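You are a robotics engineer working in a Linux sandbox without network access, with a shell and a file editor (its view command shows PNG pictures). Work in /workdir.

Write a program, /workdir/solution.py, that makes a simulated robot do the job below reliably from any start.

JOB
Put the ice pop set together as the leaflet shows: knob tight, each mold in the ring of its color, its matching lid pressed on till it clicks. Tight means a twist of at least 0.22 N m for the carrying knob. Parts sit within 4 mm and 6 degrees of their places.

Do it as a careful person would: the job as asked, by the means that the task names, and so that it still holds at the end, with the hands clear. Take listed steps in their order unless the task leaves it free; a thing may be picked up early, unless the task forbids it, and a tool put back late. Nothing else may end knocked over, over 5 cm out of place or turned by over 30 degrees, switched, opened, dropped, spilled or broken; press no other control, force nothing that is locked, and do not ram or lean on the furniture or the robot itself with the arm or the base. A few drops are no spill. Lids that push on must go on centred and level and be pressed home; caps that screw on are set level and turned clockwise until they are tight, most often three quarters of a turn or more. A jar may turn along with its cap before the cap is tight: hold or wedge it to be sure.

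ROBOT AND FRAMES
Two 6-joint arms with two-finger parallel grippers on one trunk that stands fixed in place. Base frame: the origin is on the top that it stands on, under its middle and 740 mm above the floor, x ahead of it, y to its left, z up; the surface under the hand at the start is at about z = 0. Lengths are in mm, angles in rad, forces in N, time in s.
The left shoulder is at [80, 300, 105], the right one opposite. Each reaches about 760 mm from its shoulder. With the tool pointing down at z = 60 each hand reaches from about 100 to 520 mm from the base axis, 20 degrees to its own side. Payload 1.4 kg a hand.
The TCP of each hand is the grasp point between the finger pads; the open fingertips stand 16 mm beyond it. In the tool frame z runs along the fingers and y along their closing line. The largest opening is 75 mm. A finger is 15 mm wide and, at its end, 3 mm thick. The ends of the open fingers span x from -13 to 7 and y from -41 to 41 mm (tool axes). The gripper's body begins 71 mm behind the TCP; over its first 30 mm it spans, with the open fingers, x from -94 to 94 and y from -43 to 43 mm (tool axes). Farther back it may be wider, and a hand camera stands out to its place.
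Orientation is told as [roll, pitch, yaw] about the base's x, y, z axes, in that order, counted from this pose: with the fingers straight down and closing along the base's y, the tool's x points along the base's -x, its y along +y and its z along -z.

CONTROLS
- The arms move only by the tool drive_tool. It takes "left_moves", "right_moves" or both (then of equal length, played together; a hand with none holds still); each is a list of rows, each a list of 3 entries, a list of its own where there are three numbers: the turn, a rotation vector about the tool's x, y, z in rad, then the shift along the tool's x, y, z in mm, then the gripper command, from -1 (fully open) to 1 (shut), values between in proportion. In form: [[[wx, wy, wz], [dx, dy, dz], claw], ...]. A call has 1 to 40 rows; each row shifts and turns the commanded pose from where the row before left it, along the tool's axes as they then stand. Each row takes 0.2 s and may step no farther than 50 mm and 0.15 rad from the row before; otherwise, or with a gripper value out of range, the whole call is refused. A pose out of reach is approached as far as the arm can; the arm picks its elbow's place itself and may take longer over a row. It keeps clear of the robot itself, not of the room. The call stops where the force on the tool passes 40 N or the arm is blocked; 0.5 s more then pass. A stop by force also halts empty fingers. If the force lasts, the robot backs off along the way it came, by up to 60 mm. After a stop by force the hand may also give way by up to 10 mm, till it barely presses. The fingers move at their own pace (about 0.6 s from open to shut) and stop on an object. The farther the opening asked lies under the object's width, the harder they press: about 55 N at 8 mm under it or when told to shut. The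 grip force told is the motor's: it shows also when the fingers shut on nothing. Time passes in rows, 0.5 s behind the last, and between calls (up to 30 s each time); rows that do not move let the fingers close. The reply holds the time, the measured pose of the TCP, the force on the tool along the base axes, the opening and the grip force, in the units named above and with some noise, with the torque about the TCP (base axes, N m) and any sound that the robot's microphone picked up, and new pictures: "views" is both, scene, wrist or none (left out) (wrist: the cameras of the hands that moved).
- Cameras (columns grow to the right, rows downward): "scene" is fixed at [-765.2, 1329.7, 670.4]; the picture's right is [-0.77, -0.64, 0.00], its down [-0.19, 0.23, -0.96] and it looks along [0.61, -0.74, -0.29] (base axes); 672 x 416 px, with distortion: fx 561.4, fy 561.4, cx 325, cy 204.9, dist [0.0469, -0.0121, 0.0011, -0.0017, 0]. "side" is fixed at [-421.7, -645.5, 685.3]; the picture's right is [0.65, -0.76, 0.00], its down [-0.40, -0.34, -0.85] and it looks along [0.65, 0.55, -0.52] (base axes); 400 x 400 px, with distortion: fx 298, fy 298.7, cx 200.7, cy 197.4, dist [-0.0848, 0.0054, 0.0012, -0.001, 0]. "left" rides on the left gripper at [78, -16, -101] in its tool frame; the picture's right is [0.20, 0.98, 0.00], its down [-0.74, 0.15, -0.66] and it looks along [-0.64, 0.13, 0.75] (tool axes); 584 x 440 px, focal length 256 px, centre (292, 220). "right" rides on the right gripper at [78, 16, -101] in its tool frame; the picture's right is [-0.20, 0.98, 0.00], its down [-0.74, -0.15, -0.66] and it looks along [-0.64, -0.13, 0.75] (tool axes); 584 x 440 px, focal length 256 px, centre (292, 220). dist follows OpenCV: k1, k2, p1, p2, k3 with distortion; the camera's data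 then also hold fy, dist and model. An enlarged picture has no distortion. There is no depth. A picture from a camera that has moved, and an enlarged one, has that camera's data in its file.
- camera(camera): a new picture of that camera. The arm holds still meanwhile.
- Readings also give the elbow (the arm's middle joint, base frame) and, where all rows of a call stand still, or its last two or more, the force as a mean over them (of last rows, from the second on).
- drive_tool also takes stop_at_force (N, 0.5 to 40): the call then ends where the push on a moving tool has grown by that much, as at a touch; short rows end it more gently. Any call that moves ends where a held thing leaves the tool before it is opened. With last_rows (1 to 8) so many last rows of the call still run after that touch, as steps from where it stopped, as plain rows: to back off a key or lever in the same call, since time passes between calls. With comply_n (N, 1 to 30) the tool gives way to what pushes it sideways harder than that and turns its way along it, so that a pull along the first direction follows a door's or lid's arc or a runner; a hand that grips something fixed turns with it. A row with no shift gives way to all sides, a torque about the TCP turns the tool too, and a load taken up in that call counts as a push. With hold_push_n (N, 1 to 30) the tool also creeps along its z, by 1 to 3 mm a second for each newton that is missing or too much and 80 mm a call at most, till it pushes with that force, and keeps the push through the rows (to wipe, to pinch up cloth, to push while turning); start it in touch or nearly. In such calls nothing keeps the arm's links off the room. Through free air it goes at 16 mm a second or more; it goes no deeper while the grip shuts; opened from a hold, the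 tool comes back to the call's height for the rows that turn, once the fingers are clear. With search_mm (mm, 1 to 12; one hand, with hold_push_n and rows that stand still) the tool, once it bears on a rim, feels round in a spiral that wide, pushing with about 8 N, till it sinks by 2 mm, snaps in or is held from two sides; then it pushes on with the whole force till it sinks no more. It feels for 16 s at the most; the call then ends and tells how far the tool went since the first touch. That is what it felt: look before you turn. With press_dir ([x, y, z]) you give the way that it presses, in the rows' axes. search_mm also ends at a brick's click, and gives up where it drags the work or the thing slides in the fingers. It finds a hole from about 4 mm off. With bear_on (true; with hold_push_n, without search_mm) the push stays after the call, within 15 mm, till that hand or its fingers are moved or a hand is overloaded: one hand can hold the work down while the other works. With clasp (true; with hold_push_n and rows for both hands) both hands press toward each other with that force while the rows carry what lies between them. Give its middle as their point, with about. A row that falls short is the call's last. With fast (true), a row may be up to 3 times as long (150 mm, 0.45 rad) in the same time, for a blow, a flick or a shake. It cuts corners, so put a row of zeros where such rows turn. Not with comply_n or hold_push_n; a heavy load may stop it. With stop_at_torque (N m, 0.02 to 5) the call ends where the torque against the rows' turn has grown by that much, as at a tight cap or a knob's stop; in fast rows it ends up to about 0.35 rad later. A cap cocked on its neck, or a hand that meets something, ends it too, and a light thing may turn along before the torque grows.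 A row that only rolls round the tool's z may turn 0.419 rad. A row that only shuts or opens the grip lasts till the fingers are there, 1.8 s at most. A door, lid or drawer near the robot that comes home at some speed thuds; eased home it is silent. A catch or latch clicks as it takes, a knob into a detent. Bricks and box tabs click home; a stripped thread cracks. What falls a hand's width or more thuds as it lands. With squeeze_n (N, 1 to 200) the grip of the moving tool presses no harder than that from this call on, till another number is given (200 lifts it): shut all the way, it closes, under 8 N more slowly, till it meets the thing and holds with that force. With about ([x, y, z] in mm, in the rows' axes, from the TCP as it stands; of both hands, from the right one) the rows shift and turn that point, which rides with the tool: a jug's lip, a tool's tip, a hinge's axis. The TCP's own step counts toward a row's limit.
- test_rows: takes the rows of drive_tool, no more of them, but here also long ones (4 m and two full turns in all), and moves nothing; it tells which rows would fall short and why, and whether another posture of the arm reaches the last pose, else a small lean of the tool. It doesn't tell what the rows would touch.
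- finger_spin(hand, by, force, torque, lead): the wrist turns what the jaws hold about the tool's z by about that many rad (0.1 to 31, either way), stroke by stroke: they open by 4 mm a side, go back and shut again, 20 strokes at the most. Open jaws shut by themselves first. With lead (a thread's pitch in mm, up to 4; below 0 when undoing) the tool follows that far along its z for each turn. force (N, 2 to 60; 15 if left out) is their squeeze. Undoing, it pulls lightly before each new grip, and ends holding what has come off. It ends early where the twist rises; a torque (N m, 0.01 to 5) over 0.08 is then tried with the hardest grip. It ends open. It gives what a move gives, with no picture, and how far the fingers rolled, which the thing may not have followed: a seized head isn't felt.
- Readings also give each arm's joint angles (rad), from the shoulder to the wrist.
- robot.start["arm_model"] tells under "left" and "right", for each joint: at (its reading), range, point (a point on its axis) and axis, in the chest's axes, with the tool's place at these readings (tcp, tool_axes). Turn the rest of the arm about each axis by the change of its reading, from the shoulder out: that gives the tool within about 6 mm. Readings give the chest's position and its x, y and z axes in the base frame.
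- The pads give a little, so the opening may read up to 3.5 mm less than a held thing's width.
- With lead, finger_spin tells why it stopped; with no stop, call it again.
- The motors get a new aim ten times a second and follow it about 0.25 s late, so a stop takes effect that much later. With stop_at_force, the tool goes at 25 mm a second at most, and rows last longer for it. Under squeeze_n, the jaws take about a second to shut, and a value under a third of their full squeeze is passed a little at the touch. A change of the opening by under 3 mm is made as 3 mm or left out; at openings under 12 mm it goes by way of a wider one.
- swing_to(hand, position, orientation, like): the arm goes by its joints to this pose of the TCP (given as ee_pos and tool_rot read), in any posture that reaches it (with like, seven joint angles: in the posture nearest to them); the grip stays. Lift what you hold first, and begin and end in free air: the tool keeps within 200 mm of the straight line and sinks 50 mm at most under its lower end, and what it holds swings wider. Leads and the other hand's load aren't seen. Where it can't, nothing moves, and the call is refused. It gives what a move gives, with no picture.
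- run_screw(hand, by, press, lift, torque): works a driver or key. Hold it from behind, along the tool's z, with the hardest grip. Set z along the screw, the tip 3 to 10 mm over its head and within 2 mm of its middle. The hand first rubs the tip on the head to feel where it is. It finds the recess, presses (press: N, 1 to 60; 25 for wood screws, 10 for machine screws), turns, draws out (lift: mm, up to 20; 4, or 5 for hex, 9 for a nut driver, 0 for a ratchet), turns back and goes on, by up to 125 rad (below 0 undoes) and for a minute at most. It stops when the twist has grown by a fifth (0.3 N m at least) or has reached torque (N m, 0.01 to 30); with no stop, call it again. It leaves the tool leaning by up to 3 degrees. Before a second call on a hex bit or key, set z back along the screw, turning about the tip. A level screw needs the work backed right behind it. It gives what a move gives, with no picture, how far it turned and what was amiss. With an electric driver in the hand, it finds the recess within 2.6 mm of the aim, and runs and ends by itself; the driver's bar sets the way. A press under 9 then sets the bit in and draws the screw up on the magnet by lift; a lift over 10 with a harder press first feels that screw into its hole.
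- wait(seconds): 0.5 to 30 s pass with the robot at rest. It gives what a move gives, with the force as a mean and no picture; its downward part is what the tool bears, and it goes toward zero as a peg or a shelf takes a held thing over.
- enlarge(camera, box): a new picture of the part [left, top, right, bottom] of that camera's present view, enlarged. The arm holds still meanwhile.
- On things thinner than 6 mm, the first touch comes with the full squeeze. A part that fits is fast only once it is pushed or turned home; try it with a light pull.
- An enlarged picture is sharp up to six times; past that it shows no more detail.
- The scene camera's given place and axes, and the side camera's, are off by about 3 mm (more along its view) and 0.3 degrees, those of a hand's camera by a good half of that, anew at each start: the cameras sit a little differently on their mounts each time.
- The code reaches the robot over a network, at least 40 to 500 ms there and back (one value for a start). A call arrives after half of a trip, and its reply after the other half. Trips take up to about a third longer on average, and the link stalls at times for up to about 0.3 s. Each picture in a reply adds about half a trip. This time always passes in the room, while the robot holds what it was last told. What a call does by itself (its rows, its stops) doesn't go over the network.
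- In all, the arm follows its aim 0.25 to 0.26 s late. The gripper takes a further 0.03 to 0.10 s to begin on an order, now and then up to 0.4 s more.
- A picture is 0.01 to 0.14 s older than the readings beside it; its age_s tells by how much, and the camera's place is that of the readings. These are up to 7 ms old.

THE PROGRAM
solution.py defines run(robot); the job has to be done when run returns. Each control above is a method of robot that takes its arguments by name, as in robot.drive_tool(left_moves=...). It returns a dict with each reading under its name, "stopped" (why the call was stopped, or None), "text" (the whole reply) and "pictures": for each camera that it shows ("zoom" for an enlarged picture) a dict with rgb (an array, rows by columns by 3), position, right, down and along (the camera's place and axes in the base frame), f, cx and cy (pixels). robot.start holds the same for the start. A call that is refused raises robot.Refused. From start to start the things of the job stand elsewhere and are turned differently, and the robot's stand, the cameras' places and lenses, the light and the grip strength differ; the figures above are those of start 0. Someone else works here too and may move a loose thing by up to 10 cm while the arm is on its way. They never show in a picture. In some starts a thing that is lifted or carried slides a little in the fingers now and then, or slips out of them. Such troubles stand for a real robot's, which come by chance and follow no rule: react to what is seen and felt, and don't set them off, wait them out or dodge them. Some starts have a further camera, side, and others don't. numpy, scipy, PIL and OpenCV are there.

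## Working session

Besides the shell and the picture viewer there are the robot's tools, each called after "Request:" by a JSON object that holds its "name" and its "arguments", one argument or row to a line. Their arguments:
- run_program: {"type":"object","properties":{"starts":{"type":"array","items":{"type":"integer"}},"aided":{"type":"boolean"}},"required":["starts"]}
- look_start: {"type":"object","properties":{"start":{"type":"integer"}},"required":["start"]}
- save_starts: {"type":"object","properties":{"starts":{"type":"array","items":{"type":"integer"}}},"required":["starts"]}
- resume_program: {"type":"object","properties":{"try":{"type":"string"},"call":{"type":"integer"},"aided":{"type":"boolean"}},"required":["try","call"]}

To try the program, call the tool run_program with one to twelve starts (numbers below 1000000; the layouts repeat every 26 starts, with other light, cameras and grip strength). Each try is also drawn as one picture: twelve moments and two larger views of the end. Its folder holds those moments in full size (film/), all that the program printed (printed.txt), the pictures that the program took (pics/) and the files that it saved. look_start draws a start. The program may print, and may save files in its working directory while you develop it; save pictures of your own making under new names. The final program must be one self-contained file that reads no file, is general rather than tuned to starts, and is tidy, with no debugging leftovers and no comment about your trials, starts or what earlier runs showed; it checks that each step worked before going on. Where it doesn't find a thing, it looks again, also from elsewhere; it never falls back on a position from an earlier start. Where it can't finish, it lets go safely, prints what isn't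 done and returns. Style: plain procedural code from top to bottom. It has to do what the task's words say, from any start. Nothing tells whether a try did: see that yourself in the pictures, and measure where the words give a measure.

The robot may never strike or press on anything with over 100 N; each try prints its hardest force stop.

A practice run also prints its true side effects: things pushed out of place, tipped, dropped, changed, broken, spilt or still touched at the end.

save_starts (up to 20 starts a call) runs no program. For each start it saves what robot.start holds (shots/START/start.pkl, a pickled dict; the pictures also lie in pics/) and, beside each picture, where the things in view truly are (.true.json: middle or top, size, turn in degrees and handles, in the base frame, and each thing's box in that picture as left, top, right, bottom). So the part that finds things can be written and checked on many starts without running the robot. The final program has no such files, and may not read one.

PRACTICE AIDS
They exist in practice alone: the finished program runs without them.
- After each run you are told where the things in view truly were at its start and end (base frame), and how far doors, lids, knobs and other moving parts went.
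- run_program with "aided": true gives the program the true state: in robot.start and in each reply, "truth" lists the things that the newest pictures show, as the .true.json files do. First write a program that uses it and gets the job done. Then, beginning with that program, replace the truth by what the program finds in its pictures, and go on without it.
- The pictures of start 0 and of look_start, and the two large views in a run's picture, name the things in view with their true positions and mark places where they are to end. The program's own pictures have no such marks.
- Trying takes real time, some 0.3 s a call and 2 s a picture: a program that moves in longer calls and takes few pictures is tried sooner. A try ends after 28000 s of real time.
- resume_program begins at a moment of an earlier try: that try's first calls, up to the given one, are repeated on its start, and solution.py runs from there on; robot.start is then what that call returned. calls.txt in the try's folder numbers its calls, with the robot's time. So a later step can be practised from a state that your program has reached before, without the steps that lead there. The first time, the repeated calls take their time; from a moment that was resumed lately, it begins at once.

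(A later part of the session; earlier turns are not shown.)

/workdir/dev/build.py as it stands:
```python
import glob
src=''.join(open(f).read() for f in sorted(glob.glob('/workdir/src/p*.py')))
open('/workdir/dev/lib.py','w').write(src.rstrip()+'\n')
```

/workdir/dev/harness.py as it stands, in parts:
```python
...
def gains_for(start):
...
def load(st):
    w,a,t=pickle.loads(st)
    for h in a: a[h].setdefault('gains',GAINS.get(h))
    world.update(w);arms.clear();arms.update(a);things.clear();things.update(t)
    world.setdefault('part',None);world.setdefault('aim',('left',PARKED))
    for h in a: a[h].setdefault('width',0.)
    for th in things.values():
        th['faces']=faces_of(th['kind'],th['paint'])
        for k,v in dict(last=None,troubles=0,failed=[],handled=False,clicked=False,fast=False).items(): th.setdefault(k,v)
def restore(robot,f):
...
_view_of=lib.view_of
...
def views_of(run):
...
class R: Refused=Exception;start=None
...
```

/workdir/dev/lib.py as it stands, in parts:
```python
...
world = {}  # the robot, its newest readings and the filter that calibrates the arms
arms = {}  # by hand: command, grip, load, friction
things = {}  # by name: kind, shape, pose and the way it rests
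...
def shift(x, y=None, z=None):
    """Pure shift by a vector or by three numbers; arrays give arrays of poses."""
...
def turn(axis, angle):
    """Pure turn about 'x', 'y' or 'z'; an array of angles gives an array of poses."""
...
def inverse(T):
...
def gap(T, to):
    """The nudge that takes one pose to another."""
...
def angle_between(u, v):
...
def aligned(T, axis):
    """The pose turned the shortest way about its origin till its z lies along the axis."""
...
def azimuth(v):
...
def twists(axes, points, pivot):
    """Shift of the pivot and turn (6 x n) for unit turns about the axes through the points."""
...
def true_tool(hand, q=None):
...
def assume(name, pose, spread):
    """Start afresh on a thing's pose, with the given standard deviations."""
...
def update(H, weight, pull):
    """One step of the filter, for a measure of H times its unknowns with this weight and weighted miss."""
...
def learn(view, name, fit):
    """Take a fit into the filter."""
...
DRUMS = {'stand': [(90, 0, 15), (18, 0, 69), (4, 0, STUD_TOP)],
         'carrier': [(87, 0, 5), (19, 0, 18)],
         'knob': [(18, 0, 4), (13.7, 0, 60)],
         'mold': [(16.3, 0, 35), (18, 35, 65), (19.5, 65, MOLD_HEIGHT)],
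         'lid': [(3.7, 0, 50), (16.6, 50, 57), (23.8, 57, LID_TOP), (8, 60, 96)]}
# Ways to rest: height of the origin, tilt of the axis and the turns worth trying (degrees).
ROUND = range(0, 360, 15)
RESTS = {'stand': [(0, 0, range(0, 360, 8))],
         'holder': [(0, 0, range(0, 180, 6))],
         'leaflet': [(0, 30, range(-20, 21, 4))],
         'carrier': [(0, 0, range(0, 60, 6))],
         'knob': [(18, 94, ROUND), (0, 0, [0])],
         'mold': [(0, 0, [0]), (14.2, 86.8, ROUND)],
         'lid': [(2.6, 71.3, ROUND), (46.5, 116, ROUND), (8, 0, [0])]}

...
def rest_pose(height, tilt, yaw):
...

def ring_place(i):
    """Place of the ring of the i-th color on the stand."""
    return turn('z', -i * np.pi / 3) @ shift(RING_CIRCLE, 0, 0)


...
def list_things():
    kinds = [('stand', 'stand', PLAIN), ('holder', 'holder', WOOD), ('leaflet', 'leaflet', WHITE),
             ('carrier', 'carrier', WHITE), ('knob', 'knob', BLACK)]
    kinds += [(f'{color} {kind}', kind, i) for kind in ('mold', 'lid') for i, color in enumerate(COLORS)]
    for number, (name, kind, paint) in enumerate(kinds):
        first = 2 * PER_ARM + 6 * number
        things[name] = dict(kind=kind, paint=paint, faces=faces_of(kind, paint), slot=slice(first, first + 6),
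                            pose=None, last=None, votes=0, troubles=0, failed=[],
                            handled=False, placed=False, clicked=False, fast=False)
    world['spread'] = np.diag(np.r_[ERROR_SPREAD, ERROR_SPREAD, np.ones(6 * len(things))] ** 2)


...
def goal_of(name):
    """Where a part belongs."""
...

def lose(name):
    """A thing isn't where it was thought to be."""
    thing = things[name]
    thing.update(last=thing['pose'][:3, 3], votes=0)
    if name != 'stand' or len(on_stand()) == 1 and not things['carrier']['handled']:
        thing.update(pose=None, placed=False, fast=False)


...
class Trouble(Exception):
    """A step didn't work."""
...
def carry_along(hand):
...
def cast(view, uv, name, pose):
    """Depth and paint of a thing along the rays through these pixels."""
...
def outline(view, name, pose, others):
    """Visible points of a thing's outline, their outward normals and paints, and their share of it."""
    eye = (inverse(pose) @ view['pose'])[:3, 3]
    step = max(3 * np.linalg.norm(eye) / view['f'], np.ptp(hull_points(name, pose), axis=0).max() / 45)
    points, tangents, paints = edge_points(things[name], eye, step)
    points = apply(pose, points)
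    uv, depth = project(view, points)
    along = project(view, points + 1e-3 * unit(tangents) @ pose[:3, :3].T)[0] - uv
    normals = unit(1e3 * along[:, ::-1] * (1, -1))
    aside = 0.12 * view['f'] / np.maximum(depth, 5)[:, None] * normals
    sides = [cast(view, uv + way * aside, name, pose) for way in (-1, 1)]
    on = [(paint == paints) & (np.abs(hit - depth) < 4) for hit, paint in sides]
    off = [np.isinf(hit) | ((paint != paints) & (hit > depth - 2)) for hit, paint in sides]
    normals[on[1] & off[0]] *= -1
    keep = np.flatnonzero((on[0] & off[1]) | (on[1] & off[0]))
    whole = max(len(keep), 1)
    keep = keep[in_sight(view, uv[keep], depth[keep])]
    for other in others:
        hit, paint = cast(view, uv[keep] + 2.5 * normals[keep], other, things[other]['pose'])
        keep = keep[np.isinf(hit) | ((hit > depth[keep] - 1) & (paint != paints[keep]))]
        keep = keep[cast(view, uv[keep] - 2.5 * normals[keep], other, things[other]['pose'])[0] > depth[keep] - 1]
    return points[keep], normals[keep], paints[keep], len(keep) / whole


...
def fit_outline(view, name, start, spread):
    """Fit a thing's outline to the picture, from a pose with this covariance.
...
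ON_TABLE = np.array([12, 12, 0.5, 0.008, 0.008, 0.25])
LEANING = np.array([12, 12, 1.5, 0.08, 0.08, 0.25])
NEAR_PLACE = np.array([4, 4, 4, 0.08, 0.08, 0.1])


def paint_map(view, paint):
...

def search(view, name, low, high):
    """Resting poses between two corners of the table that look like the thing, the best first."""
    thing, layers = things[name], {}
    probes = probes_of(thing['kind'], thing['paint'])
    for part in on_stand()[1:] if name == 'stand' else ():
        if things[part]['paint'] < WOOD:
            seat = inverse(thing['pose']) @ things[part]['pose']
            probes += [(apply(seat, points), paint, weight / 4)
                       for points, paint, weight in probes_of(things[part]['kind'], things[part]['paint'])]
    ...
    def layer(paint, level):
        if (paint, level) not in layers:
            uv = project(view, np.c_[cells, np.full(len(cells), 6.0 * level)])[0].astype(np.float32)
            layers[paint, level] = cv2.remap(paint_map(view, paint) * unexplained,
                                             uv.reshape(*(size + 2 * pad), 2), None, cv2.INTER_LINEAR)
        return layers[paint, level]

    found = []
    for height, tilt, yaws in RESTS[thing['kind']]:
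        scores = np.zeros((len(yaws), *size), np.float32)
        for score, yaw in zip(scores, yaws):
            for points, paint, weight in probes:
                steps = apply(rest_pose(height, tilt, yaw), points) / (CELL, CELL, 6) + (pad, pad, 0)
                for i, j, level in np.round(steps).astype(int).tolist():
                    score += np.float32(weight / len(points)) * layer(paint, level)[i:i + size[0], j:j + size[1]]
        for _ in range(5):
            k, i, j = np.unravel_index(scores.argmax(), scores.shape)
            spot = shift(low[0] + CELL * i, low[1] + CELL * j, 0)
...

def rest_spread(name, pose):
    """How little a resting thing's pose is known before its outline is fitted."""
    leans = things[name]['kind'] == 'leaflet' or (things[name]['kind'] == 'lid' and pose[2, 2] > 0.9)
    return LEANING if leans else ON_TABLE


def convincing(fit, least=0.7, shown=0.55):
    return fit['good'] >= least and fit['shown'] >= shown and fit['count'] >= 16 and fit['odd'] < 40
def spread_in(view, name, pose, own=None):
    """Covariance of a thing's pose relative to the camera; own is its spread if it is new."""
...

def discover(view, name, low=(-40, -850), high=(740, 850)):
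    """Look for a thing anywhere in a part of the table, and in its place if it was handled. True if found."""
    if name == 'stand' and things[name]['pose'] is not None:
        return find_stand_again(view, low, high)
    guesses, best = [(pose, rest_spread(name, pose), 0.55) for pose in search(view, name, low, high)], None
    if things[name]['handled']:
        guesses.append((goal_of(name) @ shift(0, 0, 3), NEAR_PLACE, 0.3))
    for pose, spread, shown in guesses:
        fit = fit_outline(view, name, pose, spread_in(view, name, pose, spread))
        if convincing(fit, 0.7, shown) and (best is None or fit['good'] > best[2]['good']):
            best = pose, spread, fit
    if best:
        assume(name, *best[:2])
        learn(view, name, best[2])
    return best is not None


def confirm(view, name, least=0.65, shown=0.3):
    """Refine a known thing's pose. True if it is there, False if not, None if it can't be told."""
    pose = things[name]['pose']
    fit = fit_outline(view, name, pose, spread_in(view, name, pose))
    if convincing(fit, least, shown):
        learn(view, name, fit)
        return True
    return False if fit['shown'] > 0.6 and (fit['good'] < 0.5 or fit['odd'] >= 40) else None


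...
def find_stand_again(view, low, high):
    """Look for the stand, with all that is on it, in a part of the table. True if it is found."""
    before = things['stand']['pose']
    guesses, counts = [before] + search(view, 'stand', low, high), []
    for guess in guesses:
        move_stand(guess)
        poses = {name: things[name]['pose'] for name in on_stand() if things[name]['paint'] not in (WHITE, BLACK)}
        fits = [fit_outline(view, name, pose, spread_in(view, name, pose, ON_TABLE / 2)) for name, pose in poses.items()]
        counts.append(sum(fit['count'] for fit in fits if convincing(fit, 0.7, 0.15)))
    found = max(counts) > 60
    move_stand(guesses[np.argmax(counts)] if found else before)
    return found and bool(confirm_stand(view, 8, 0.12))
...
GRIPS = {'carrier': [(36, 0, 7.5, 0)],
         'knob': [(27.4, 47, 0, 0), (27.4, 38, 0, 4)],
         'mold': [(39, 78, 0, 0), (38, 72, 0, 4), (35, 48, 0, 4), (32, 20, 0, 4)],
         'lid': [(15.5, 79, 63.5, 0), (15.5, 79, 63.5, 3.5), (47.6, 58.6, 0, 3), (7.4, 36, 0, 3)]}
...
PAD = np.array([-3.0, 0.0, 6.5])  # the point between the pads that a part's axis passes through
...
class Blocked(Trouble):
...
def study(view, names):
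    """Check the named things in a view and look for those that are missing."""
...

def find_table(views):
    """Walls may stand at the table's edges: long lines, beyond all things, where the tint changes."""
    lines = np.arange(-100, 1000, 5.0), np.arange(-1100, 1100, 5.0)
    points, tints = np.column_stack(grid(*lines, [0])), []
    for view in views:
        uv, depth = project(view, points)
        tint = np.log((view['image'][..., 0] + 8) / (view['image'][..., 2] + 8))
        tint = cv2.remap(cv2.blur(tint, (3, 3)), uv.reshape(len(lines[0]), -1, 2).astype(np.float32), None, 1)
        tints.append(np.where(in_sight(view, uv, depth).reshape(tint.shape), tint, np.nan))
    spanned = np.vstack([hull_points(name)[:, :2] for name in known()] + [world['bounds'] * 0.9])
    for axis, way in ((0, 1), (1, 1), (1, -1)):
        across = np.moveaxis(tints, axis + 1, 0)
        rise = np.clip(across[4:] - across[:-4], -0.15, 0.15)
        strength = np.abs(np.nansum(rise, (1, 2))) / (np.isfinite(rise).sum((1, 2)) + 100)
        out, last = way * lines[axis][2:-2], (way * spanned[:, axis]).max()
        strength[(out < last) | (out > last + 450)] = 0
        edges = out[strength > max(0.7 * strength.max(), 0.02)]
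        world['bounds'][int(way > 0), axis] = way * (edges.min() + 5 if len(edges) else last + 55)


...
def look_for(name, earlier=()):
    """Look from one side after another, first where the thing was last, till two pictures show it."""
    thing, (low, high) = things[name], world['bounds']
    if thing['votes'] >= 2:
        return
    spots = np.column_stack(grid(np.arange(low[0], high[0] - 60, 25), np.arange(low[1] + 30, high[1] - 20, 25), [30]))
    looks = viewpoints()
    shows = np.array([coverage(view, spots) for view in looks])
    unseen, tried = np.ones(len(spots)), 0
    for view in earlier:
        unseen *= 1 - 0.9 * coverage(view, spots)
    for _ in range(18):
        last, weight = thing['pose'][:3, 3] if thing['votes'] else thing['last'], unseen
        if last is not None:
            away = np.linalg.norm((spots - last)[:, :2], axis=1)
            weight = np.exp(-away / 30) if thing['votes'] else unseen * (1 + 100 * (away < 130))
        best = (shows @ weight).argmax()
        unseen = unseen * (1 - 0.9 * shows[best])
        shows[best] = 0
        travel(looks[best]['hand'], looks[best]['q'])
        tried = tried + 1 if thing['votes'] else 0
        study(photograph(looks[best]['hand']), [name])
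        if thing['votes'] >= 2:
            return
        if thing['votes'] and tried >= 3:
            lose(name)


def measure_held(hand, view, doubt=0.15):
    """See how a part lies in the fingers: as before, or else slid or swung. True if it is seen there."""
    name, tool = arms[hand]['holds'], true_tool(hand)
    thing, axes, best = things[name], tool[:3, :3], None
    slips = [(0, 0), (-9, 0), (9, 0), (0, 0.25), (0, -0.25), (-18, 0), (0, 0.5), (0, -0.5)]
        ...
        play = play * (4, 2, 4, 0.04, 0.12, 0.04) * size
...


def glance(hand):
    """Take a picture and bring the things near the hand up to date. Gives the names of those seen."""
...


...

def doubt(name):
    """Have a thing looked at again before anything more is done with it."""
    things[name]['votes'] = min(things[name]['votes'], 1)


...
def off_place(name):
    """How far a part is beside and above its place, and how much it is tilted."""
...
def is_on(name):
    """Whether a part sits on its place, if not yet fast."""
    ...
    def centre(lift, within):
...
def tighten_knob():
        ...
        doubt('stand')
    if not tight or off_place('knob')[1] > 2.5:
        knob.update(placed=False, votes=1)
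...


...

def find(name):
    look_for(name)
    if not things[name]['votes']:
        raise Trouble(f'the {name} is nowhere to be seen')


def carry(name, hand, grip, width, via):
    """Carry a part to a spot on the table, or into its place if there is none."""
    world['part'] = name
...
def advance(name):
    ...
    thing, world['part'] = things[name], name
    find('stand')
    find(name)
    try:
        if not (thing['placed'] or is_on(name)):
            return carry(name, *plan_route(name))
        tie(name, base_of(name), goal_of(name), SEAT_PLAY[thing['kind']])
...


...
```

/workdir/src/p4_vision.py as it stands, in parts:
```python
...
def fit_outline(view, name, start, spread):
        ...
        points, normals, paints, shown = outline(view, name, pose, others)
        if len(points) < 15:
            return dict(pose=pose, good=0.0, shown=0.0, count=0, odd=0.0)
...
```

View /workdir/v/m.png

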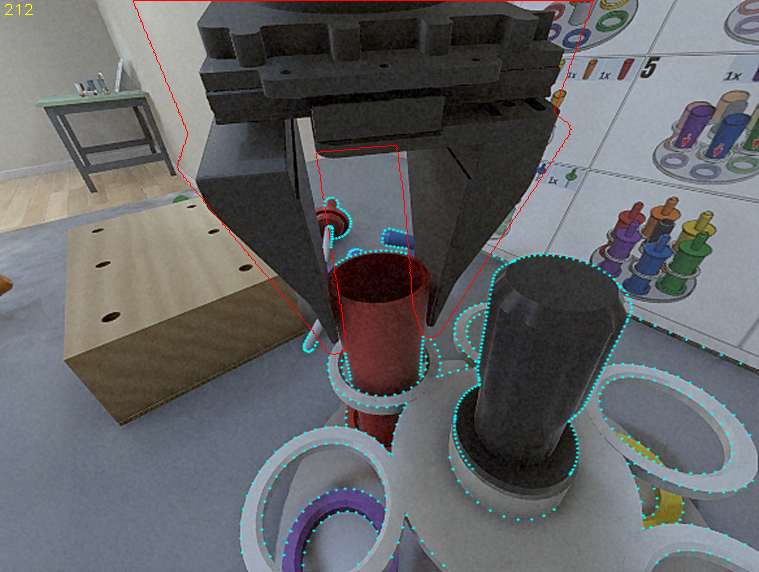

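```bash
cd /workdir/dev && export OMP_NUM_THREADS=1 && python rp.py 028_start47 228 232 234 246 2>&1 | cut -c1-620; python cl.py 028_start47 226 246 | cut -c1-200
```

```text
228 left red mold ['red mold: g0.84 s0.42 n47 o1 d[ 0.4 -0.3 -0.3]', 'stand: g0.96 s0.43 n142 o0 d[0.2 0.  0.3]', 'carrier: g0.93 s0.46 n151 o1 d[-0.2  0.3  0.2]', 'knob: g1.09 s0.26 n22 o0 d[-0.1 -0.   0.3]', 'purple lid: g0.88 s0.37 n31 o1 d[-0.1 -0.1 -0.3]']
   stand [404.26 113.62   0.48] 92.0 tilt 0.05 {'carrier': ([-0.1, -0.1, 0.2], 0.1), 'knob': ([0.2, -0.4, -0.5], 0.3), 'red mold': ([-2.8, -0.1, 13.6], 0.1)}
232 left red mold ['red mold: g0.66 s0.29 n25 o1 d[0.4 0.4 0.1]', 'red mold: g0.90 s0.23 n28 o0 d[-0.8  4.5  0.9]', 'red mold: g0.82 s0.26 n28 o5 d[0.9 2.  8.8]', 'red mold: g0.39 s0.24 n13 o0 d[-0.6  4.  -0.5]', 'red mold: g0.83 s0.30 n34 o1 d[ 0.6 -5.6 -0.3]', 'stand: g0.93 s0.37 n115 o1 d[-0.2 -0.3 -0.4]', 'carrier: g0.98 s0.47 n162 o1 d[-0.1  0.2 -0.3]', 'knob: g0.90 s0.31 n23 o0 d[-0.1 -0.  -0.1]']
   stand [404.04 113.51   0.47] 91.9 tilt 0.05 {'carrier': ([-0.1, -0.0, 0.2], 0.1), 'knob': ([0.2, -0.4, -0.4], 0.2), 'red mold': ([-5.3, 11.2, 2.4], 11.7)}
234 left red mold ['red mold: g0.53 s0.41 n30 o4 d[ 0.3  1.6 -0.8]', 'red mold: g0.63 s0.42 n36 o1 d[ 3.9 -5.5 -1.9]', 'red mold: g0.65 s0.42 n37 o3 d[ 4.1 -5.9  6.7]', 'red mold: g0.54 s0.38 n29 o1 d[ 0.6  2.5 -1.5]', 'red mold: g0.64 s0.32 n28 o2 d[  4.6 -12.7  -2.9]', 'red mold: g0.62 s0.43 n36 o2 d[-1.3 12.2 -3.9]', 'red mold: g0.33 s0.34 n14 o1 d[ 5.3 -5.6  1.4]', 'red mold: g0.65 s0.47 n40 o4 d[ 2.6 -8.9 -3. ]', 'red mold: g0.47 s0.44 n27 o4 d[-4.  18.5 -8.1]', 'stand: g0.93 s0.51 n156 o1 d[0.9 1.5 0.3]', 'carrier: g0.97 s0.51 n170 o0 d[-0.1  0.2  0.1]', 'knob: g0.78 s0.23 n14 o0 d[-0.   0.   0.1]', 'purple
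   stand [404.78 115.04   0.48] 92.1 tilt 0.05 {'carrier': ([-0.1, -0.0, 0.2], 0.1), 'knob': ([0.2, -0.4, -0.4], 0.2), 'red mold': ([1.3, -5.6, 9.1], 5.0)}
246 left red mold ['red mold: g0.54 s0.30 n22 o1 d[-0.2  1.1 -0.4]', 'red mold: g0.59 s0.24 n20 o1 d[-3.   7.1  1.1]', 'red mold: g0.55 s0.29 n22 o4 d[0.1 0.9 8.4]', 'red mold: g0.67 s0.24 n22 o4 d[-5.3 12.7 -5.8]', 'red mold: g0.70 s0.38 n37 o1 d[-0.5 -1.1  2.1]', 'red mold: g0.58 s0.28 n22 o3 d[-4.3 15.3 -2.5]', 'red mold: g0.31 s0.25 n10 o0 d[-0.1 -0.8  0.4]', 'red mold: g0.48 s0.42 n26 o1 d[ 1.4 -9.1 -1.7]', 'red mold: g0.50 s0.30 n20 o5 d[-6.  19.7 -6.4]', 'stand: g0.94 s0.44 n134 o1 d[-0.3  0.1 -0.4]', 'carrier: g0.97 s0.46 n151 o1 d[-0.1  0.1 -0.3]', 'knob: g0.92 s0.26 n20 o0 d[ 0.  -0.  -0.2]']
   stand [404.61 115.1    0.48] 92.1 tilt 0.06 {'carrier': ([-0.1, -0.0, 0.2], 0.1), 'knob': ([0.2, -0.4, -0.6], 0.2), 'red mold': ([-5.7, 12.9, 3.0], 12.2)}
226 drive 4 416.9 [400. 176. 156.] q [-0.36  0.32  1.31  1.34 -0.17 -0.86] cmd-q [ -2 -17  13  -8  -9  -7] F [ 1 -1  1] op 37.2   []
227 drive 7 418.9 [398. 176. 108.] q [-0.37  0.3   1.53  1.15 -0.17 -0.86] cmd-q [ -4 -14   6  -8  -9  -8] F [ 2 -1  0] op 37.2   []
228 camera
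229 drive 2 420.3 [398. 176. 107.] q [-0.37  0.3   1.53  1.16 -0.16 -0.86] cmd-q [  0  11 -15  10   5  -3] F [-2  1 -1] op 37.2   []
230 drive 2 421.4 [400. 175. 108.] q [-0.37  0.31  1.52  1.16 -0.17 -0.86] cmd-q [ -1  11 -13  -6  -8   3] F [-1  1 -1] op 37.2   []
231 drive 8 423.5 [400. 174.  94.] q [-0.37  0.31  1.57  1.1  -0.17 -0.86] cmd-q [ -3   9  31 -29  -7  -5] F [2 0 6] op 37.2   []
232 camera
233 drive 5 425.5 [398. 179. 102.] q [-0.28  0.18  1.71  0.98 -0.33 -0.91] cmd-q [  2 -14   5  -7 -19  -3] F [ 2 -1  0] op 36.8   []
234 camera
235 drive 6 427.8 [399. 180. 108.] q [-0.31  0.25  1.6   1.09 -0.26 -0.9 ] cmd-q [ -7  10 -13   7   6   7] F [-1  0  0] op 36.8   []
236 drive 2 428.8 [401. 178. 108.] q [-0.31  0.25  1.59  1.08 -0.27 -0.89] cmd-q [ -7   6 -10  -8  -8   5] F [-1  0 -1] op 36.8   []
237 drive 2 429.8 [398. 179. 106.] q [-0.32  0.25  1.6   1.09 -0.26 -0.89] cmd-q [ -3 -19  11   4   4   5] F [2 1 1] op 36.8   []
238 drive 2 430.8 [400. 179. 110.] q [-0.31  0.24  1.6   1.08 -0.27 -0.89] cmd-q [ -1 -12 -15  -5  -9   3] F [ 1  0 -1] op 36.8   []
239 drive 2 431.8 [400. 178. 110.] q [-0.32  0.25  1.59  1.09 -0.27 -0.89] cmd-q [-3 13 -9  6  4 -2] F [-1  0  0] op 36.8   []
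240 drive 9 434.1 [400. 178.  92.] q [-0.31  0.26  1.65  1.03 -0.27 -0.89] cmd-q [  0   7  30 -23  -9   4] F [1 1 5] op 36.8   []
241 camera
242 drive 4 435.9 [398. 178. 101.] q [-0.27  0.17  1.73  0.95 -0.37 -0.91] cmd-q [  4 -14   7  -7 -22  -5] F [3 0 1] op 36.8   []
243 camera
244 drive 4 437.8 [399. 178. 107.] q [-0.29  0.21  1.66  1.03 -0.33 -0.91] cmd-q [ -2  11 -12   5   3   7] F [-1  1 -1] op 36.8   []
245 drive 8 440.0 [401. 176.  91.] q [-0.29  0.22  1.71  0.96 -0.34 -0.9 ] cmd-q [  2   8  30 -20  -5   2] F [0 0 4] op 36.8   []
246 camera
```

View /workdir/v/m.png

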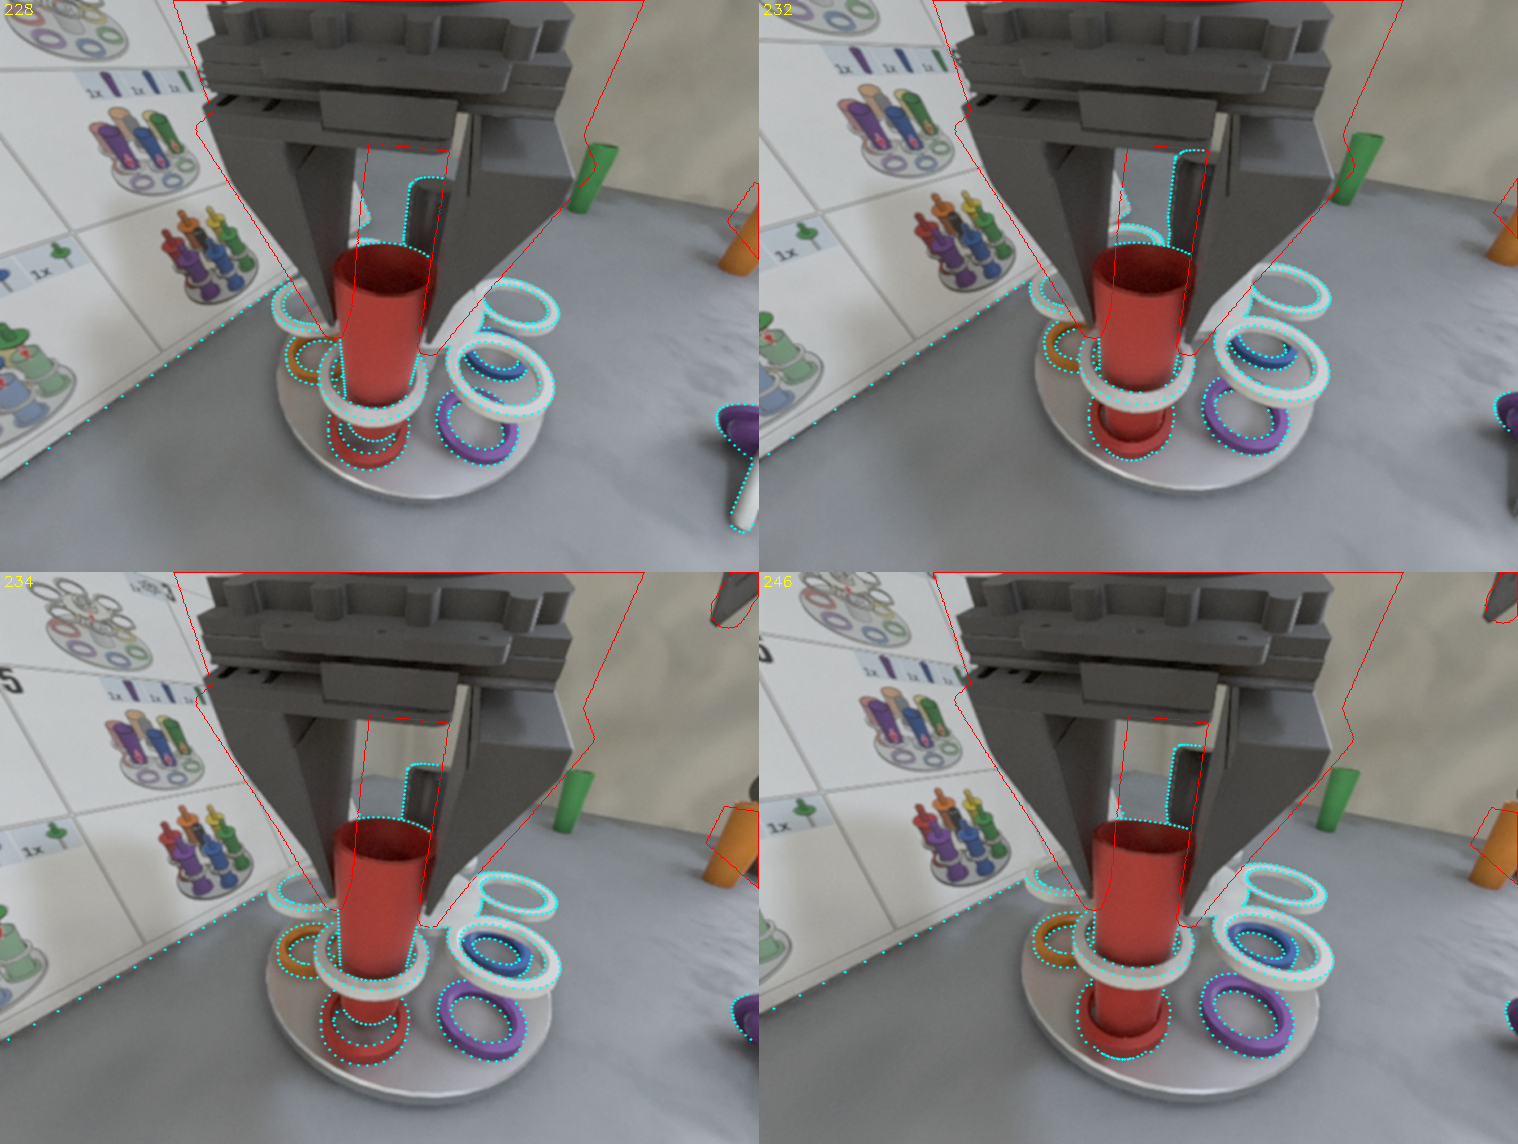

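```bash
cd /workdir && rm -rf src_028 && cp -r src src_028 && python - <<'E'
import re
def sub(f,a,b):
    s=open(f).read(); assert s.count(a)==1,(f,a,s.count(a)); open(f,'w').write(s.replace(a,b))
P1,P2,P3,P4,P5,P6,P7=[f'src/{n}.py' for n in ('p1_geometry','p2_shapes','p3_motion','p4_vision','p5_planning','p6_handling','p7_job')]

# --- outline: edges in front of the same paint tell nothing
sub(P4,'''    for other in others:
        hit, paint = cast(view, uv[keep] + 2.5 * normals[keep], other, things[other]['pose'])
        keep = keep[np.isinf(hit) | ((hit > depth[keep] - 1) & (paint != paints[keep]))]
        keep = keep[cast(view, uv[keep] - 2.5 * normals[keep], other, things[other]['pose'])[0] > depth[keep] - 1]
''','''    for other in others:  # leave out what it hides, and what lies before the same paint
        for way in (2.5, -2.5):
            hit, paint = cast(view, uv[keep] + way * normals[keep], other, things[other]['pose'])
            keep = keep[np.isinf(hit) | ((hit > depth[keep] - 1) & (paint != paints[keep]))]
''')

# --- odd rests
sub(P2,'''def ring_place(i):''','''def odd_rests(kind):
    """Ways in which a part may lie on other things or lean on them."""
    half = DRUMS[kind][-1][2] / 2
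    tilts = [(0, [0]), (180, [0])] + [(tilt, ROUND) for tilt in range(30, 151, 30)]
    if kind == 'carrier':
        tilts = [(0, range(0, 60, 6)), (20, range(0, 360, 6))]
    return [(middle - half * np.cos(np.radians(tilt)), tilt, yaws)
            for middle in (30, 70, 110) for tilt, yaws in tilts]


def ring_place(i):''')
sub(P2,'''handled=False, placed=False, clicked=False, fast=False)''','''sought=False, handled=False, placed=False, clicked=False, fast=False)''')
sub(P4,'''NEAR_PLACE = np.array([4, 4, 4, 0.08, 0.08, 0.1])
''','''NEAR_PLACE = np.array([4, 4, 4, 0.08, 0.08, 0.1])
ANYHOW = np.array([14, 14, 14, 0.2, 0.2, 0.25])
''')
sub(P4,'''def search(view, name, low, high):''','''def search(view, name, rests, low, high):''')
sub(P4,'''    for height, tilt, yaws in RESTS[thing['kind']]:
        scores''','''    for height, tilt, yaws in rests:
        scores''')
sub(P4,'''def rest_spread(name, pose):
    """How little a resting thing's pose is known before its outline is fitted."""
    leans = things[name]['kind'] == 'leaflet' or (things[name]['kind'] == 'lid' and pose[2, 2] > 0.9)
    return LEANING if leans else ON_TABLE


''','')
s=open(P4).read();a=s.index('def discover(');b=s.index('def confirm(')
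s=s[:a]+'''def best_guess(view, name, guesses):
    """Of guesses (pose, spread, share that must be in sight), the one that fits best, with its fit."""
    fitted = [(pose, spread, fit) for pose, spread, shown in guesses
              for fit in [fit_outline(view, name, pose, spread_in(view, name, pose, spread))]
              if convincing(fit, 0.7, shown)]
    return max(fitted, key=lambda guess: guess[2]['good'], default=None)


def discover(view, name, low=(-40, -850), high=(740, 850)):
    """Look for a thing in a part of the table. True if found. A part gone astray may lie in any way."""
    thing, kind = things[name], things[name]['kind']
    if name == 'stand' and thing['pose'] is not None:
        return find_stand_again(view, low, high)
    astray = kind in GRIPS and (thing['handled'] or thing['last'] is not None)
    guesses = []
    for pose in search(view, name, RESTS[kind], low, high):
        leans = kind == 'leaflet' or (kind == 'lid' and pose[2, 2] > 0.9)
        guesses.append((pose, ANYHOW if astray else LEANING if leans else ON_TABLE, 0.55))
    if thing['handled']:
        guesses.append((goal_of(name) @ shift(0, 0, 3), NEAR_PLACE, 0.3))
    best = best_guess(view, name, guesses)
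    if astray and not best:
        best = best_guess(view, name, [(pose, ANYHOW, 0.4) for pose in search(view, name, odd_rests(kind), low, high)])
    if best:
        assume(name, *best[:2])
        learn(view, name, best[2])
    return best is not None


def tie_to_table(name):
    """If a part lies nearly as it would on the bare table, take into the filter that it does."""
    thing = things[name]
    for height, tilt, _ in RESTS[thing['kind']]:
        rest = rest_pose(height, tilt, np.degrees(azimuth(thing['pose'][:3, 2])))
        miss = np.r_[0, 0, height - thing['pose'][2, 3], gap(thing['pose'], aligned(thing['pose'], rest[:3, 2]))[3:]]
        if abs(miss[2]) < 6 and np.linalg.norm(miss[3:]) < 0.08 and height != IN_HOLDER:
            H = np.zeros((6, len(world['spread'])))
            H[:, thing['slot']] = np.eye(6)
            weight = np.diag(ON_TABLE ** -2.0 * (0, 0, 1, 1, 1, 0))
            update(H, weight, weight @ miss)


'''+s[b:]
s=s.replace("search(view, 'stand', low, high)","search(view, 'stand', RESTS['stand'], low, high)")
open(P4,'w').write(s)
sub(P2,'''ROUND = range(0, 360, 15)
''','''ROUND = range(0, 360, 15)
IN_HOLDER = 8
''')
sub(P2,'(8, 0, [0])]}','(IN_HOLDER, 0, [0])]}')

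# --- survey: a thing counts as found when two different views show it
sub(P6,'''    for view in views:
        study(view, ['stand', 'holder'])
    for view in views:
        study(view, list(things))
    doubtful = [name for name, thing in things.items() if thing['votes'] < 3]
    for view in views:
        study(view, doubtful)
    find_table(views)
    for name in things:
        look_for(name, views)
''','''    take_stock(views)
    find_table(views)
    for name in things:
        look_for(name, views)
''')
sub(P6,'''def find_table(views):''','''def take_stock(views):
    """Find the things in the views, the big ones first. What only one view shows is sought anew."""
    for names in (['stand', 'holder'], [name for name in things if name != 'holder']):
        for view in views:
            study(view, names)
        doubtful = [name for name in names if things[name]['votes'] < 2]
        for name in doubtful:
            things[name].update(pose=None, last=None, votes=0)
        for view in views[::-1]:
            study(view, doubtful)


def find_table(views):''')
sub(P6,'''        if thing['votes'] and tried >= 3:
            lose(name)
''','''        if thing['votes'] and tried >= 3:
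            lose(name)
    thing['sought'] = True
''')
s=open(P6).read();a=s.index('def measure_held(');b=s.index('def glance(')
s=s[:a]+'''def measure_held(hand, view, loose=0.15):
    """See how a part lies in the fingers: as before, or else slid or swung. True if it is seen there."""
    name, tool = arms[hand]['holds'], true_tool(hand)
    thing, axes = things[name], tool[:3, :3]

    def fit_from(size, slid, swung):
        start = tool @ shift(PAD) @ turn('y', swung) @ shift(-PAD) @ thing['held'] @ shift(0, 0, slid)
        play = np.c_[np.r_[axes, np.zeros((3, 3))], twists(axes.T, tool[:3, 3], start[:3, 3])]
        play = play * (4, 2, 4, 0.04, 0.12, 0.04) * size
        return fit_outline(view, name, start, play @ play.T)

    best = fit_from(loose, 0, 0)
    seen = best['good'] >= 0.5 and best['count'] >= 10 and best['odd'] < 40
    swings = [(0, way * angle) for angle in np.arange(0.25, 1.6, 0.25) for way in (1, -1)]
    for slid, swung in [(0, 0), (-9, 0), (9, 0), (-18, 0)] + swings:
        if seen and best['good'] > (0.6 if swung else 0.82):
            break
        fit = fit_from(1, slid, swung)
        if convincing(fit, 0.6, 0.2) and fit['good'] > best['good'] + 0.08 and fit['count'] > best['count'] + 3:
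            best, seen = fit, True
    if seen:
        thing['held'] = inverse(tool) @ best['pose']
        carry_along(hand)
    return seen


'''+s[b:]
open(P6,'w').write(s)
sub(P6,'''            lose(name)
            things[name]['votes'] = int(discover(view, name, middle[:2] - 130, middle[:2] + 130))
''','''            doubt(name)
            discover(view, name, middle[:2] - 130, middle[:2] + 130)
''')
sub(P7,'''def find(name):
    look_for(name)
    if not things[name]['votes']:
        raise Trouble(f'the {name} is nowhere to be seen')
''','''def find(name):
    """Make sure of a part, of the stand, and of all else that is in doubt, since it may be in the way."""
    for other, thing in things.items():
        if other in (name, 'stand') or not (thing['sought'] or thing['placed']):
            look_for(other)
        if other in (name, 'stand') and not thing['votes']:
            raise Trouble(f'the {other} is nowhere to be seen')
''')
sub(P7,'''    find('stand')
    find(name)
    try:
        if not (thing['placed'] or is_on(name)):
''','''    find(name)
    try:
        if not (thing['placed'] or is_on(name)):
            tie_to_table(name)
''')
sub(P7,"off_place('knob')[1] > 2.5","off_place('knob')[1] > 3")
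sub('dev/harness.py',"dict(last=None,troubles=0,","dict(last=None,sought=False,troubles=0,")
E
python dev/build.py && cd dev && python lint.py && cat > t30.py <<'E'
"all held views: which get an alternative fit"
from harness import *
import glob
from multiprocessing import Pool
def one(run):
    out=[];gains_for(pickle.load(open(f'/workdir/runs/{run}/ck_survey.pkl','rb'))[2]);world['robot']=R();N=0
    for n,h,p,st in views_of(run):
        load(st)
        name=arms[h]['holds']
        if not name: continue
        v=_view_of(h,p);N+=1;fits=[];_f=lib.fit_outline
        def spy(view,name,start,spread):
            f=_f(view,name,start,spread);fits.append(f);return f
        before=things[name]['pose'].copy();zoom=p['f']>300
        lib.fit_outline=spy;ok=measure_held(h,v,1 if zoom else .15);lib.fit_outline=_f
        k=[i for i,f in enumerate(fits) if np.allclose(f['pose'],things[name]['pose'],atol=1e-4)]
        d=gap(before,things[name]['pose']);mv=np.linalg.norm(centre(name)-centre(name,before));ang=angle_between(before[:3,2],things[name]['pose'][:3,2])
        if not ok or (k and k[0]>0 and (mv>2.5 or ang>.04)):
            s=lambda f:f"g{f['good']:.2f} s{f['shown']:.2f} n{f['count']}"
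            out.append(f"{run}:{n} {name} {'Z' if zoom else ''} {ok} base {s(fits[0])} "+(f"alt{k[0]} {s(fits[k[0]])} moved {mv:.1f} turned {ang:.2f}" if ok else '')+f" off {np.array(off_place(name))}")
    return f'{run} {N} views\n'+'\n'.join(out)
from harness import _view_of
if __name__=='__main__':
    with Pool(2) as p:
        for r in p.imap(one,[r.split('/')[-1] for r in sorted(glob.glob('/workdir/runs/'+sys.argv[1]+'_*'))]): print(r)
E
OMP_NUM_THREADS=1 python t30.py 028
```

```text
shadows kind in odd_rests
unused local half in odd_rests
unused local tilts in odd_rests
shadows kind in faces_of
shadows kind in probes_of
shadows kind in list_things
shadows color in list_things
shadows corners in path_through
unused local tool in view_from
unused local aside in outline
unused local low in overlapping
unused local high in overlapping
unused local seat in search
unused local score in search
shadows kind in discover
unused local count in gripper_balls
shadows kind in part_balls
shadows kind in distance_to
unused local ins in find_way
shadows kind in grips_of
unused local rank in grips_of
unused local width in grips_of
unused local height in grips_of
unused local floor in grips_of
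unused local short in grips_of
shadows kind in own_room
shadows kind in spare_places
shadows kind in plan_route
shadows kind in plan_shove
shadows rise in find_table
unused local leans in viewpoints
unused local lens in viewpoints
shadows kind in lower_onto_place
unused {'run', 'kind'}
028_start29 60 views
028_start29:361 red lid  True base g0.56 s0.36 n34 alt1 g0.71 s0.36 n42 moved 2.0 turned 0.04 off [ 1.68 12.68  0.04]
028_start29:366 red lid  False base g0.36 s0.26 n16  off [1.58 2.05 0.01]
028_start29:455 orange lid  False base g0.27 s0.15 n7  off [2.43 1.65 0.01]
028_start30 67 views
028_start30:429 yellow lid Z True base g0.64 s0.70 n61 alt2 g0.89 s0.70 n67 moved 5.0 turned 0.07 off [223.88  20.53   0.14]
028_start30:523 green lid Z False base g0.00 s0.00 n0  off [330.11 -20.18   1.24]
028_start30:524 green lid  False base g0.00 s0.00 n0  off [330.19 -20.2    1.24]
028_start30:647 green lid Z False base g0.36 s0.12 n6  off [359.07 -22.25   1.26]
028_start30:649 green lid  False base g0.44 s0.21 n11  off [319.24 -19.04   1.25]
028_start34 66 views
028_start34:257 red mold  True base g0.74 s0.30 n31 alt1 g0.97 s0.28 n37 moved 1.0 turned 0.04 off [ 1.93 -1.13  0.03]
028_start34:294 yellow mold  False base g0.48 s0.46 n21  off [205.61  53.53   0.01]
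028_start37 76 views
028_start37:253 red mold  True base g0.49 s0.49 n35 alt1 g0.87 s0.50 n59 moved 4.7 turned 0.14 off [1.04 8.23 0.13]
028_start37:352 blue mold  True base g0.54 s0.44 n34 alt1 g0.80 s0.45 n49 moved 3.7 turned 0.13 off [ 0.73 10.7   0.12]
028_start37:357 blue mold  True base g0.44 s0.48 n31 alt1 g0.76 s0.46 n48 moved 3.4 turned 0.09 off [1.66 8.76 0.08]
028_start37:364 blue mold  True base g0.67 s0.30 n28 alt1 g0.82 s0.29 n33 moved 3.3 turned 0.03 off [ 3.43 -1.66  0.02]
028_start37:464 orange lid Z False base g0.00 s0.00 n0  off [391.21 -21.25   1.25]
028_start37:467 orange lid  False base g0.00 s0.00 n0  off [350.87 -19.     1.25]
028_start40 58 views
028_start40:381 orange lid  False base g0.43 s0.18 n13  off [ 0.94 11.21  0.  ]
028_start40:421 yellow lid Z False base g0.00 s0.00 n0  off [251.85 -26.55   1.25]
028_start40:424 yellow lid  False base g0.00 s0.00 n0  off [401.43 -15.4    1.26]
028_start40:530 blue lid  False base g0.00 s0.00 n0  off [ 1.6  64.1   0.02]
028_start40:533 blue lid  False base g0.00 s0.00 n0  off [ 0.84 11.48  0.01]
028_start40:537 blue lid  False base g0.00 s0.00 n0  off [0.55 0.4  0.  ]
028_start41 62 views
028_start41:278 red mold  False base g0.00 s0.00 n0  off [ 2.35 -2.02  0.01]
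028_start41:293 orange mold  True base g0.78 s0.66 n73 alt1 g0.89 s0.67 n83 moved 3.2 turned 0.06 off [ 4.87 65.11  0.06]
028_start41:296 orange mold  True base g0.75 s0.48 n50 alt1 g0.91 s0.48 n60 moved 2.7 turned 0.06 off [ 2.77 13.28  0.07]
028_start41:319 yellow mold  True base g0.52 s0.31 n22 alt1 g0.86 s0.25 n30 moved 4.1 turned 0.05 off [ 0.57 -0.8   0.04]
028_start41:333 green mold  True base g0.81 s0.65 n75 alt1 g0.97 s0.65 n87 moved 2.2 turned 0.05 off [ 2.24 65.37  0.05]
028_start42 67 views
028_start42:262 red mold  False base g0.00 s0.00 n0  off [ 2.33 -2.02  0.01]
028_start42:284 orange mold  True base g0.58 s0.53 n41 alt1 g0.67 s0.49 n45 moved 2.3 turned 0.13 off [ 1.45 15.44  0.12]
028_start42:419 red lid  True base g0.53 s0.46 n41 alt6 g0.64 s0.43 n45 moved 1.7 turned 0.10 off [ 1.3 66.6  0.1]
028_start42:422 red lid  True base g0.43 s0.27 n19 alt1 g0.62 s0.27 n28 moved 1.4 turned 0.07 off [ 0.89 12.05  0.07]
028_start42:426 red lid  False base g0.40 s0.18 n12  off [2.12 1.6  0.01]
028_start42:456 orange lid  False base g0.00 s0.00 n0  off [ 3.54 63.66  0.01]
028_start42:459 orange lid  False base g0.00 s0.00 n0  off [ 1.   12.77  0.01]
028_start42:465 orange lid  False base g0.00 s0.00 n0  off [1.84 0.56 0.01]
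028_start43 70 views
028_start43:42 carrier  True base g0.11 s0.62 n25 alt1 g1.07 s0.67 n258 moved 6.1 turned 0.01 off [ 3.7  43.57  0.02]
028_start43:257 orange mold  False base g0.00 s0.00 n0  off [ 1.5  -1.53  0.  ]
028_start43:499 orange lid  False base g0.43 s0.16 n12  off [ 0.78 12.25  0.  ]
028_start43:504 orange lid  False base g0.39 s0.14 n9  off [4.88 7.06 0.02]
028_start43:506 orange lid  False base g0.43 s0.16 n12  off [ 1.14 10.59  0.  ]
028_start43:512 orange lid  False base g0.35 s0.12 n7  off [1.86 1.97 0.  ]
028_start43:615 green lid  False base g0.00 s0.00 n0  off [ 1.43 65.34  0.01]
028_start43:618 green lid  False base g0.00 s0.00 n0  off [ 0.31 13.27  0.01]
028_start43:625 green lid  False base g0.00 s0.00 n0  off [0.84 1.14 0.  ]
028_start45 20 views
028_start45:126 knob Z True base g0.67 s0.73 n62 alt2 g1.15 s0.73 n106 moved 10.6 turned 0.02 off [242.75   2.28   1.57]
028_start46 84 views
028_start46:78 knob  True base g0.60 s0.70 n47 alt1 g1.28 s0.73 n104 moved 3.8 turned 0.01 off [ 1.16 32.32  0.02]
028_start46:243 red mold  True base g0.79 s0.25 n27 alt3 g0.91 s0.26 n32 moved 1.5 turned 0.05 off [ 1.5  -1.17  0.05]
028_start46:326 blue mold  True base g0.75 s0.35 n38 alt3 g0.87 s0.34 n46 moved 2.5 turned 0.07 off [ 1.47 -0.3   0.06]
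028_start46:367 red lid  False base g0.00 s0.00 n0  off [2.22 6.84 0.02]
028_start46:369 red lid  False base g0.00 s0.00 n0  off [ 2.03 64.16  0.36]
028_start46:388 orange lid Z True base g0.01 s0.70 n1 alt16 g0.83 s0.32 n19 moved 45.8 turned 1.57 off [247.75 -39.23   0.33]
028_start46:389 orange lid  False base g0.00 s0.70 n0  off [262.15 -18.85   1.24]
028_start46:391 orange lid  False base g0.00 s0.70 n0  off [435.94 -19.33   1.24]
028_start46:407 yellow lid Z True base g0.17 s0.72 n16 alt8 g1.03 s0.67 n89 moved 33.8 turned 0.77 off [356.94 -43.3    0.61]
028_start46:537 red lid  True base g0.66 s0.53 n52 alt1 g0.79 s0.53 n69 moved 2.8 turned 0.03 off [ 1.56 61.17  0.02]
028_start46:655 blue lid  False base g0.00 s0.00 n0  off [ 1.35 61.68  0.02]
028_start46:659 blue lid  False base g0.00 s0.00 n0  off [ 1.42 11.38  0.02]
028_start46:662 blue lid  False base g0.00 s0.00 n0  off [0.72 0.48 0.  ]
028_start47 73 views
028_start47:234 red mold  True base g0.47 s0.41 n27 alt1 g0.63 s0.42 n36 moved 3.1 turned 0.10 off [0.86 9.04 0.09]
028_start47:243 red mold  True base g0.58 s0.40 n33 alt1 g0.70 s0.42 n40 moved 3.5 turned 0.06 off [1.98 8.56 0.05]
028_start47:248 red mold  True base g0.35 s0.57 n28 alt1 g0.91 s0.64 n81 moved 4.6 turned 0.24 off [ 0.59 65.52  0.03]
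028_start47:272 orange mold  False base g0.00 s0.00 n0  off [3.08 0.29 0.02]
028_start47:355 blue mold  True base g0.81 s0.64 n72 alt1 g0.99 s0.65 n89 moved 3.8 turned 0.04 off [ 2.47 71.11  0.05]
028_start47:413 red lid  False base g0.00 s0.00 n0  off [ 1.4  12.39  0.  ]
028_start47:418 red lid  False base g0.00 s0.00 n0  off [2.03 5.39 0.02]
028_start47:472 orange lid  False base g0.41 s0.16 n11  off [4.35 7.22 0.03]
028_start47:474 orange lid  False base g0.47 s0.19 n15  off [ 0.93 13.11  0.  ]
028_start47:476 orange lid  False base g0.48 s0.16 n13  off [3.74 6.43 0.02]
028_start47:547 green lid  False base g0.00 s0.00 n0  off [ 2.55 66.6   0.01]
028_start47:550 green lid  False base g0.00 s0.00 n0  off [ 2.03 13.84  0.01]
028_start47:557 green lid  False base g0.00 s0.00 n0  off [2.18 4.88 0.01]
028_start47:592 blue lid  False base g0.00 s0.00 n0  off [ 1.8  65.06  0.02]
028_start47:595 blue lid  False base g0.00 s0.00 n0  off [ 1.83 11.69  0.01]
028_start47:601 blue lid  False base g0.00 s0.00 n0  off [1.49 0.57 0.  ]
028_start49 74 views
028_start49:345 blue mold  True base g0.78 s0.66 n69 alt1 g0.93 s0.64 n83 moved 3.4 turned 0.03 off [ 6.39 67.45  0.03]
028_start49:380 purple mold  True base g0.56 s0.41 n32 alt1 g0.92 s0.36 n45 moved 3.0 turned 0.10 off [ 2.57 -0.9   0.09]
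028_start49:530 yellow lid Z True base g0.64 s0.69 n73 alt2 g0.94 s0.69 n86 moved 7.8 turned 0.05 off [178.37 -25.85   1.2 ]
028_start49:710 purple lid  False base g0.42 s0.73 n41  off [ 1.32 67.92  0.  ]
028_start49:714 purple lid  False base g0.31 s0.36 n20  off [ 0.86 11.11  0.  ]
028_start49:720 purple lid  False base g0.14 s0.25 n6  off [0.26 1.17 0.  ]
```

```bash
cd /workdir && sed -i 's/if len(points) < 15:/if len(points) < 10:/' src/p4_vision.py && python dev/build.py && cd dev && OMP_NUM_THREADS=1 python hv.py 028_start49:710 028_start42:419 028_start46:388 028_start40:530 028_start37:464 028_start30:647 | cut -c1-300
```

```text
028_start49:710 purple lid False 14.6 ['g0.45 s0.73 n43 o0', 'g0.45 s0.73 n43 o0', 'g0.10 s0.80 n14 o0', 'g0.09 s0.72 n7 o0', 'g0.02 s0.83 n8 o0', 'g0.39 s0.74 n41 o4', 'g0.43 s0.72 n38 o2', 'g0.31 s0.73 n33 o0', 'g0.28 s0.69 n17 o0', 'g0.30 s0.77 n33 o2', 'g0.26 s0.67 n14 o1', 'g0.23 s0.81 n22 o1',
028_start42:419 red lid True 14.6 ['g0.53 s0.47 n41 o0', 'g0.53 s0.47 n41 o0', 'g0.49 s0.47 n38 o4', 'g0.52 s0.45 n40 o5', 'g0.02 s0.57 n2 o0', 'g0.45 s0.45 n37 o2', 'g0.64 s0.43 n45 o2'] [ 5.33  3.23  1.33  0.05 -0.09  0.01]
028_start46:388 orange lid True 15.1 ['g0.01 s0.70 n1 o1', 'g0.01 s0.70 n1 o1', 'g0.00 s0.79 n0 o0', 'g0.00 s0.68 n0 o0', 'g0.02 s0.81 n2 o0', 'g0.01 s0.73 n1 o0', 'g0.03 s0.69 n2 o1', 'g0.04 s0.66 n3 o0', 'g0.00 s0.68 n0 o0', 'g0.03 s0.69 n3 o0', 'g0.01 s0.72 n1 o0', 'g0.06 s0.69 n5 o1', 'g0.02 s0.
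028_start40:530 blue lid True 14.0 ['g0.86 s0.24 n12 o0'] [ 0.46 -0.78  0.08 -0.01 -0.    0.  ]
028_start37:464 orange lid True 14.8 ['g1.00 s0.14 n15 o1'] [ 2.85  1.28  0.19 -0.   -0.   -0.01]
028_start30:647 green lid False 6.3 ['g0.36 s0.12 n6 o2', 'g0.36 s0.12 n6 o2', 'g0.27 s0.17 n6 o2', 'g0.00 s0.00 n0 o0', 'g0.10 s0.24 n7 o3', 'g0.49 s0.11 n7 o3', 'g0.28 s0.13 n6 o2', 'g0.00 s0.22 n0 o0', 'g0.22 s0.12 n4 o1', 'g0.00 s0.26 n0 o0', 'g0.29 s0.12 n5 o1', 'g0.00 s0.23 n0 o0', 'g0.33 s0.1
```

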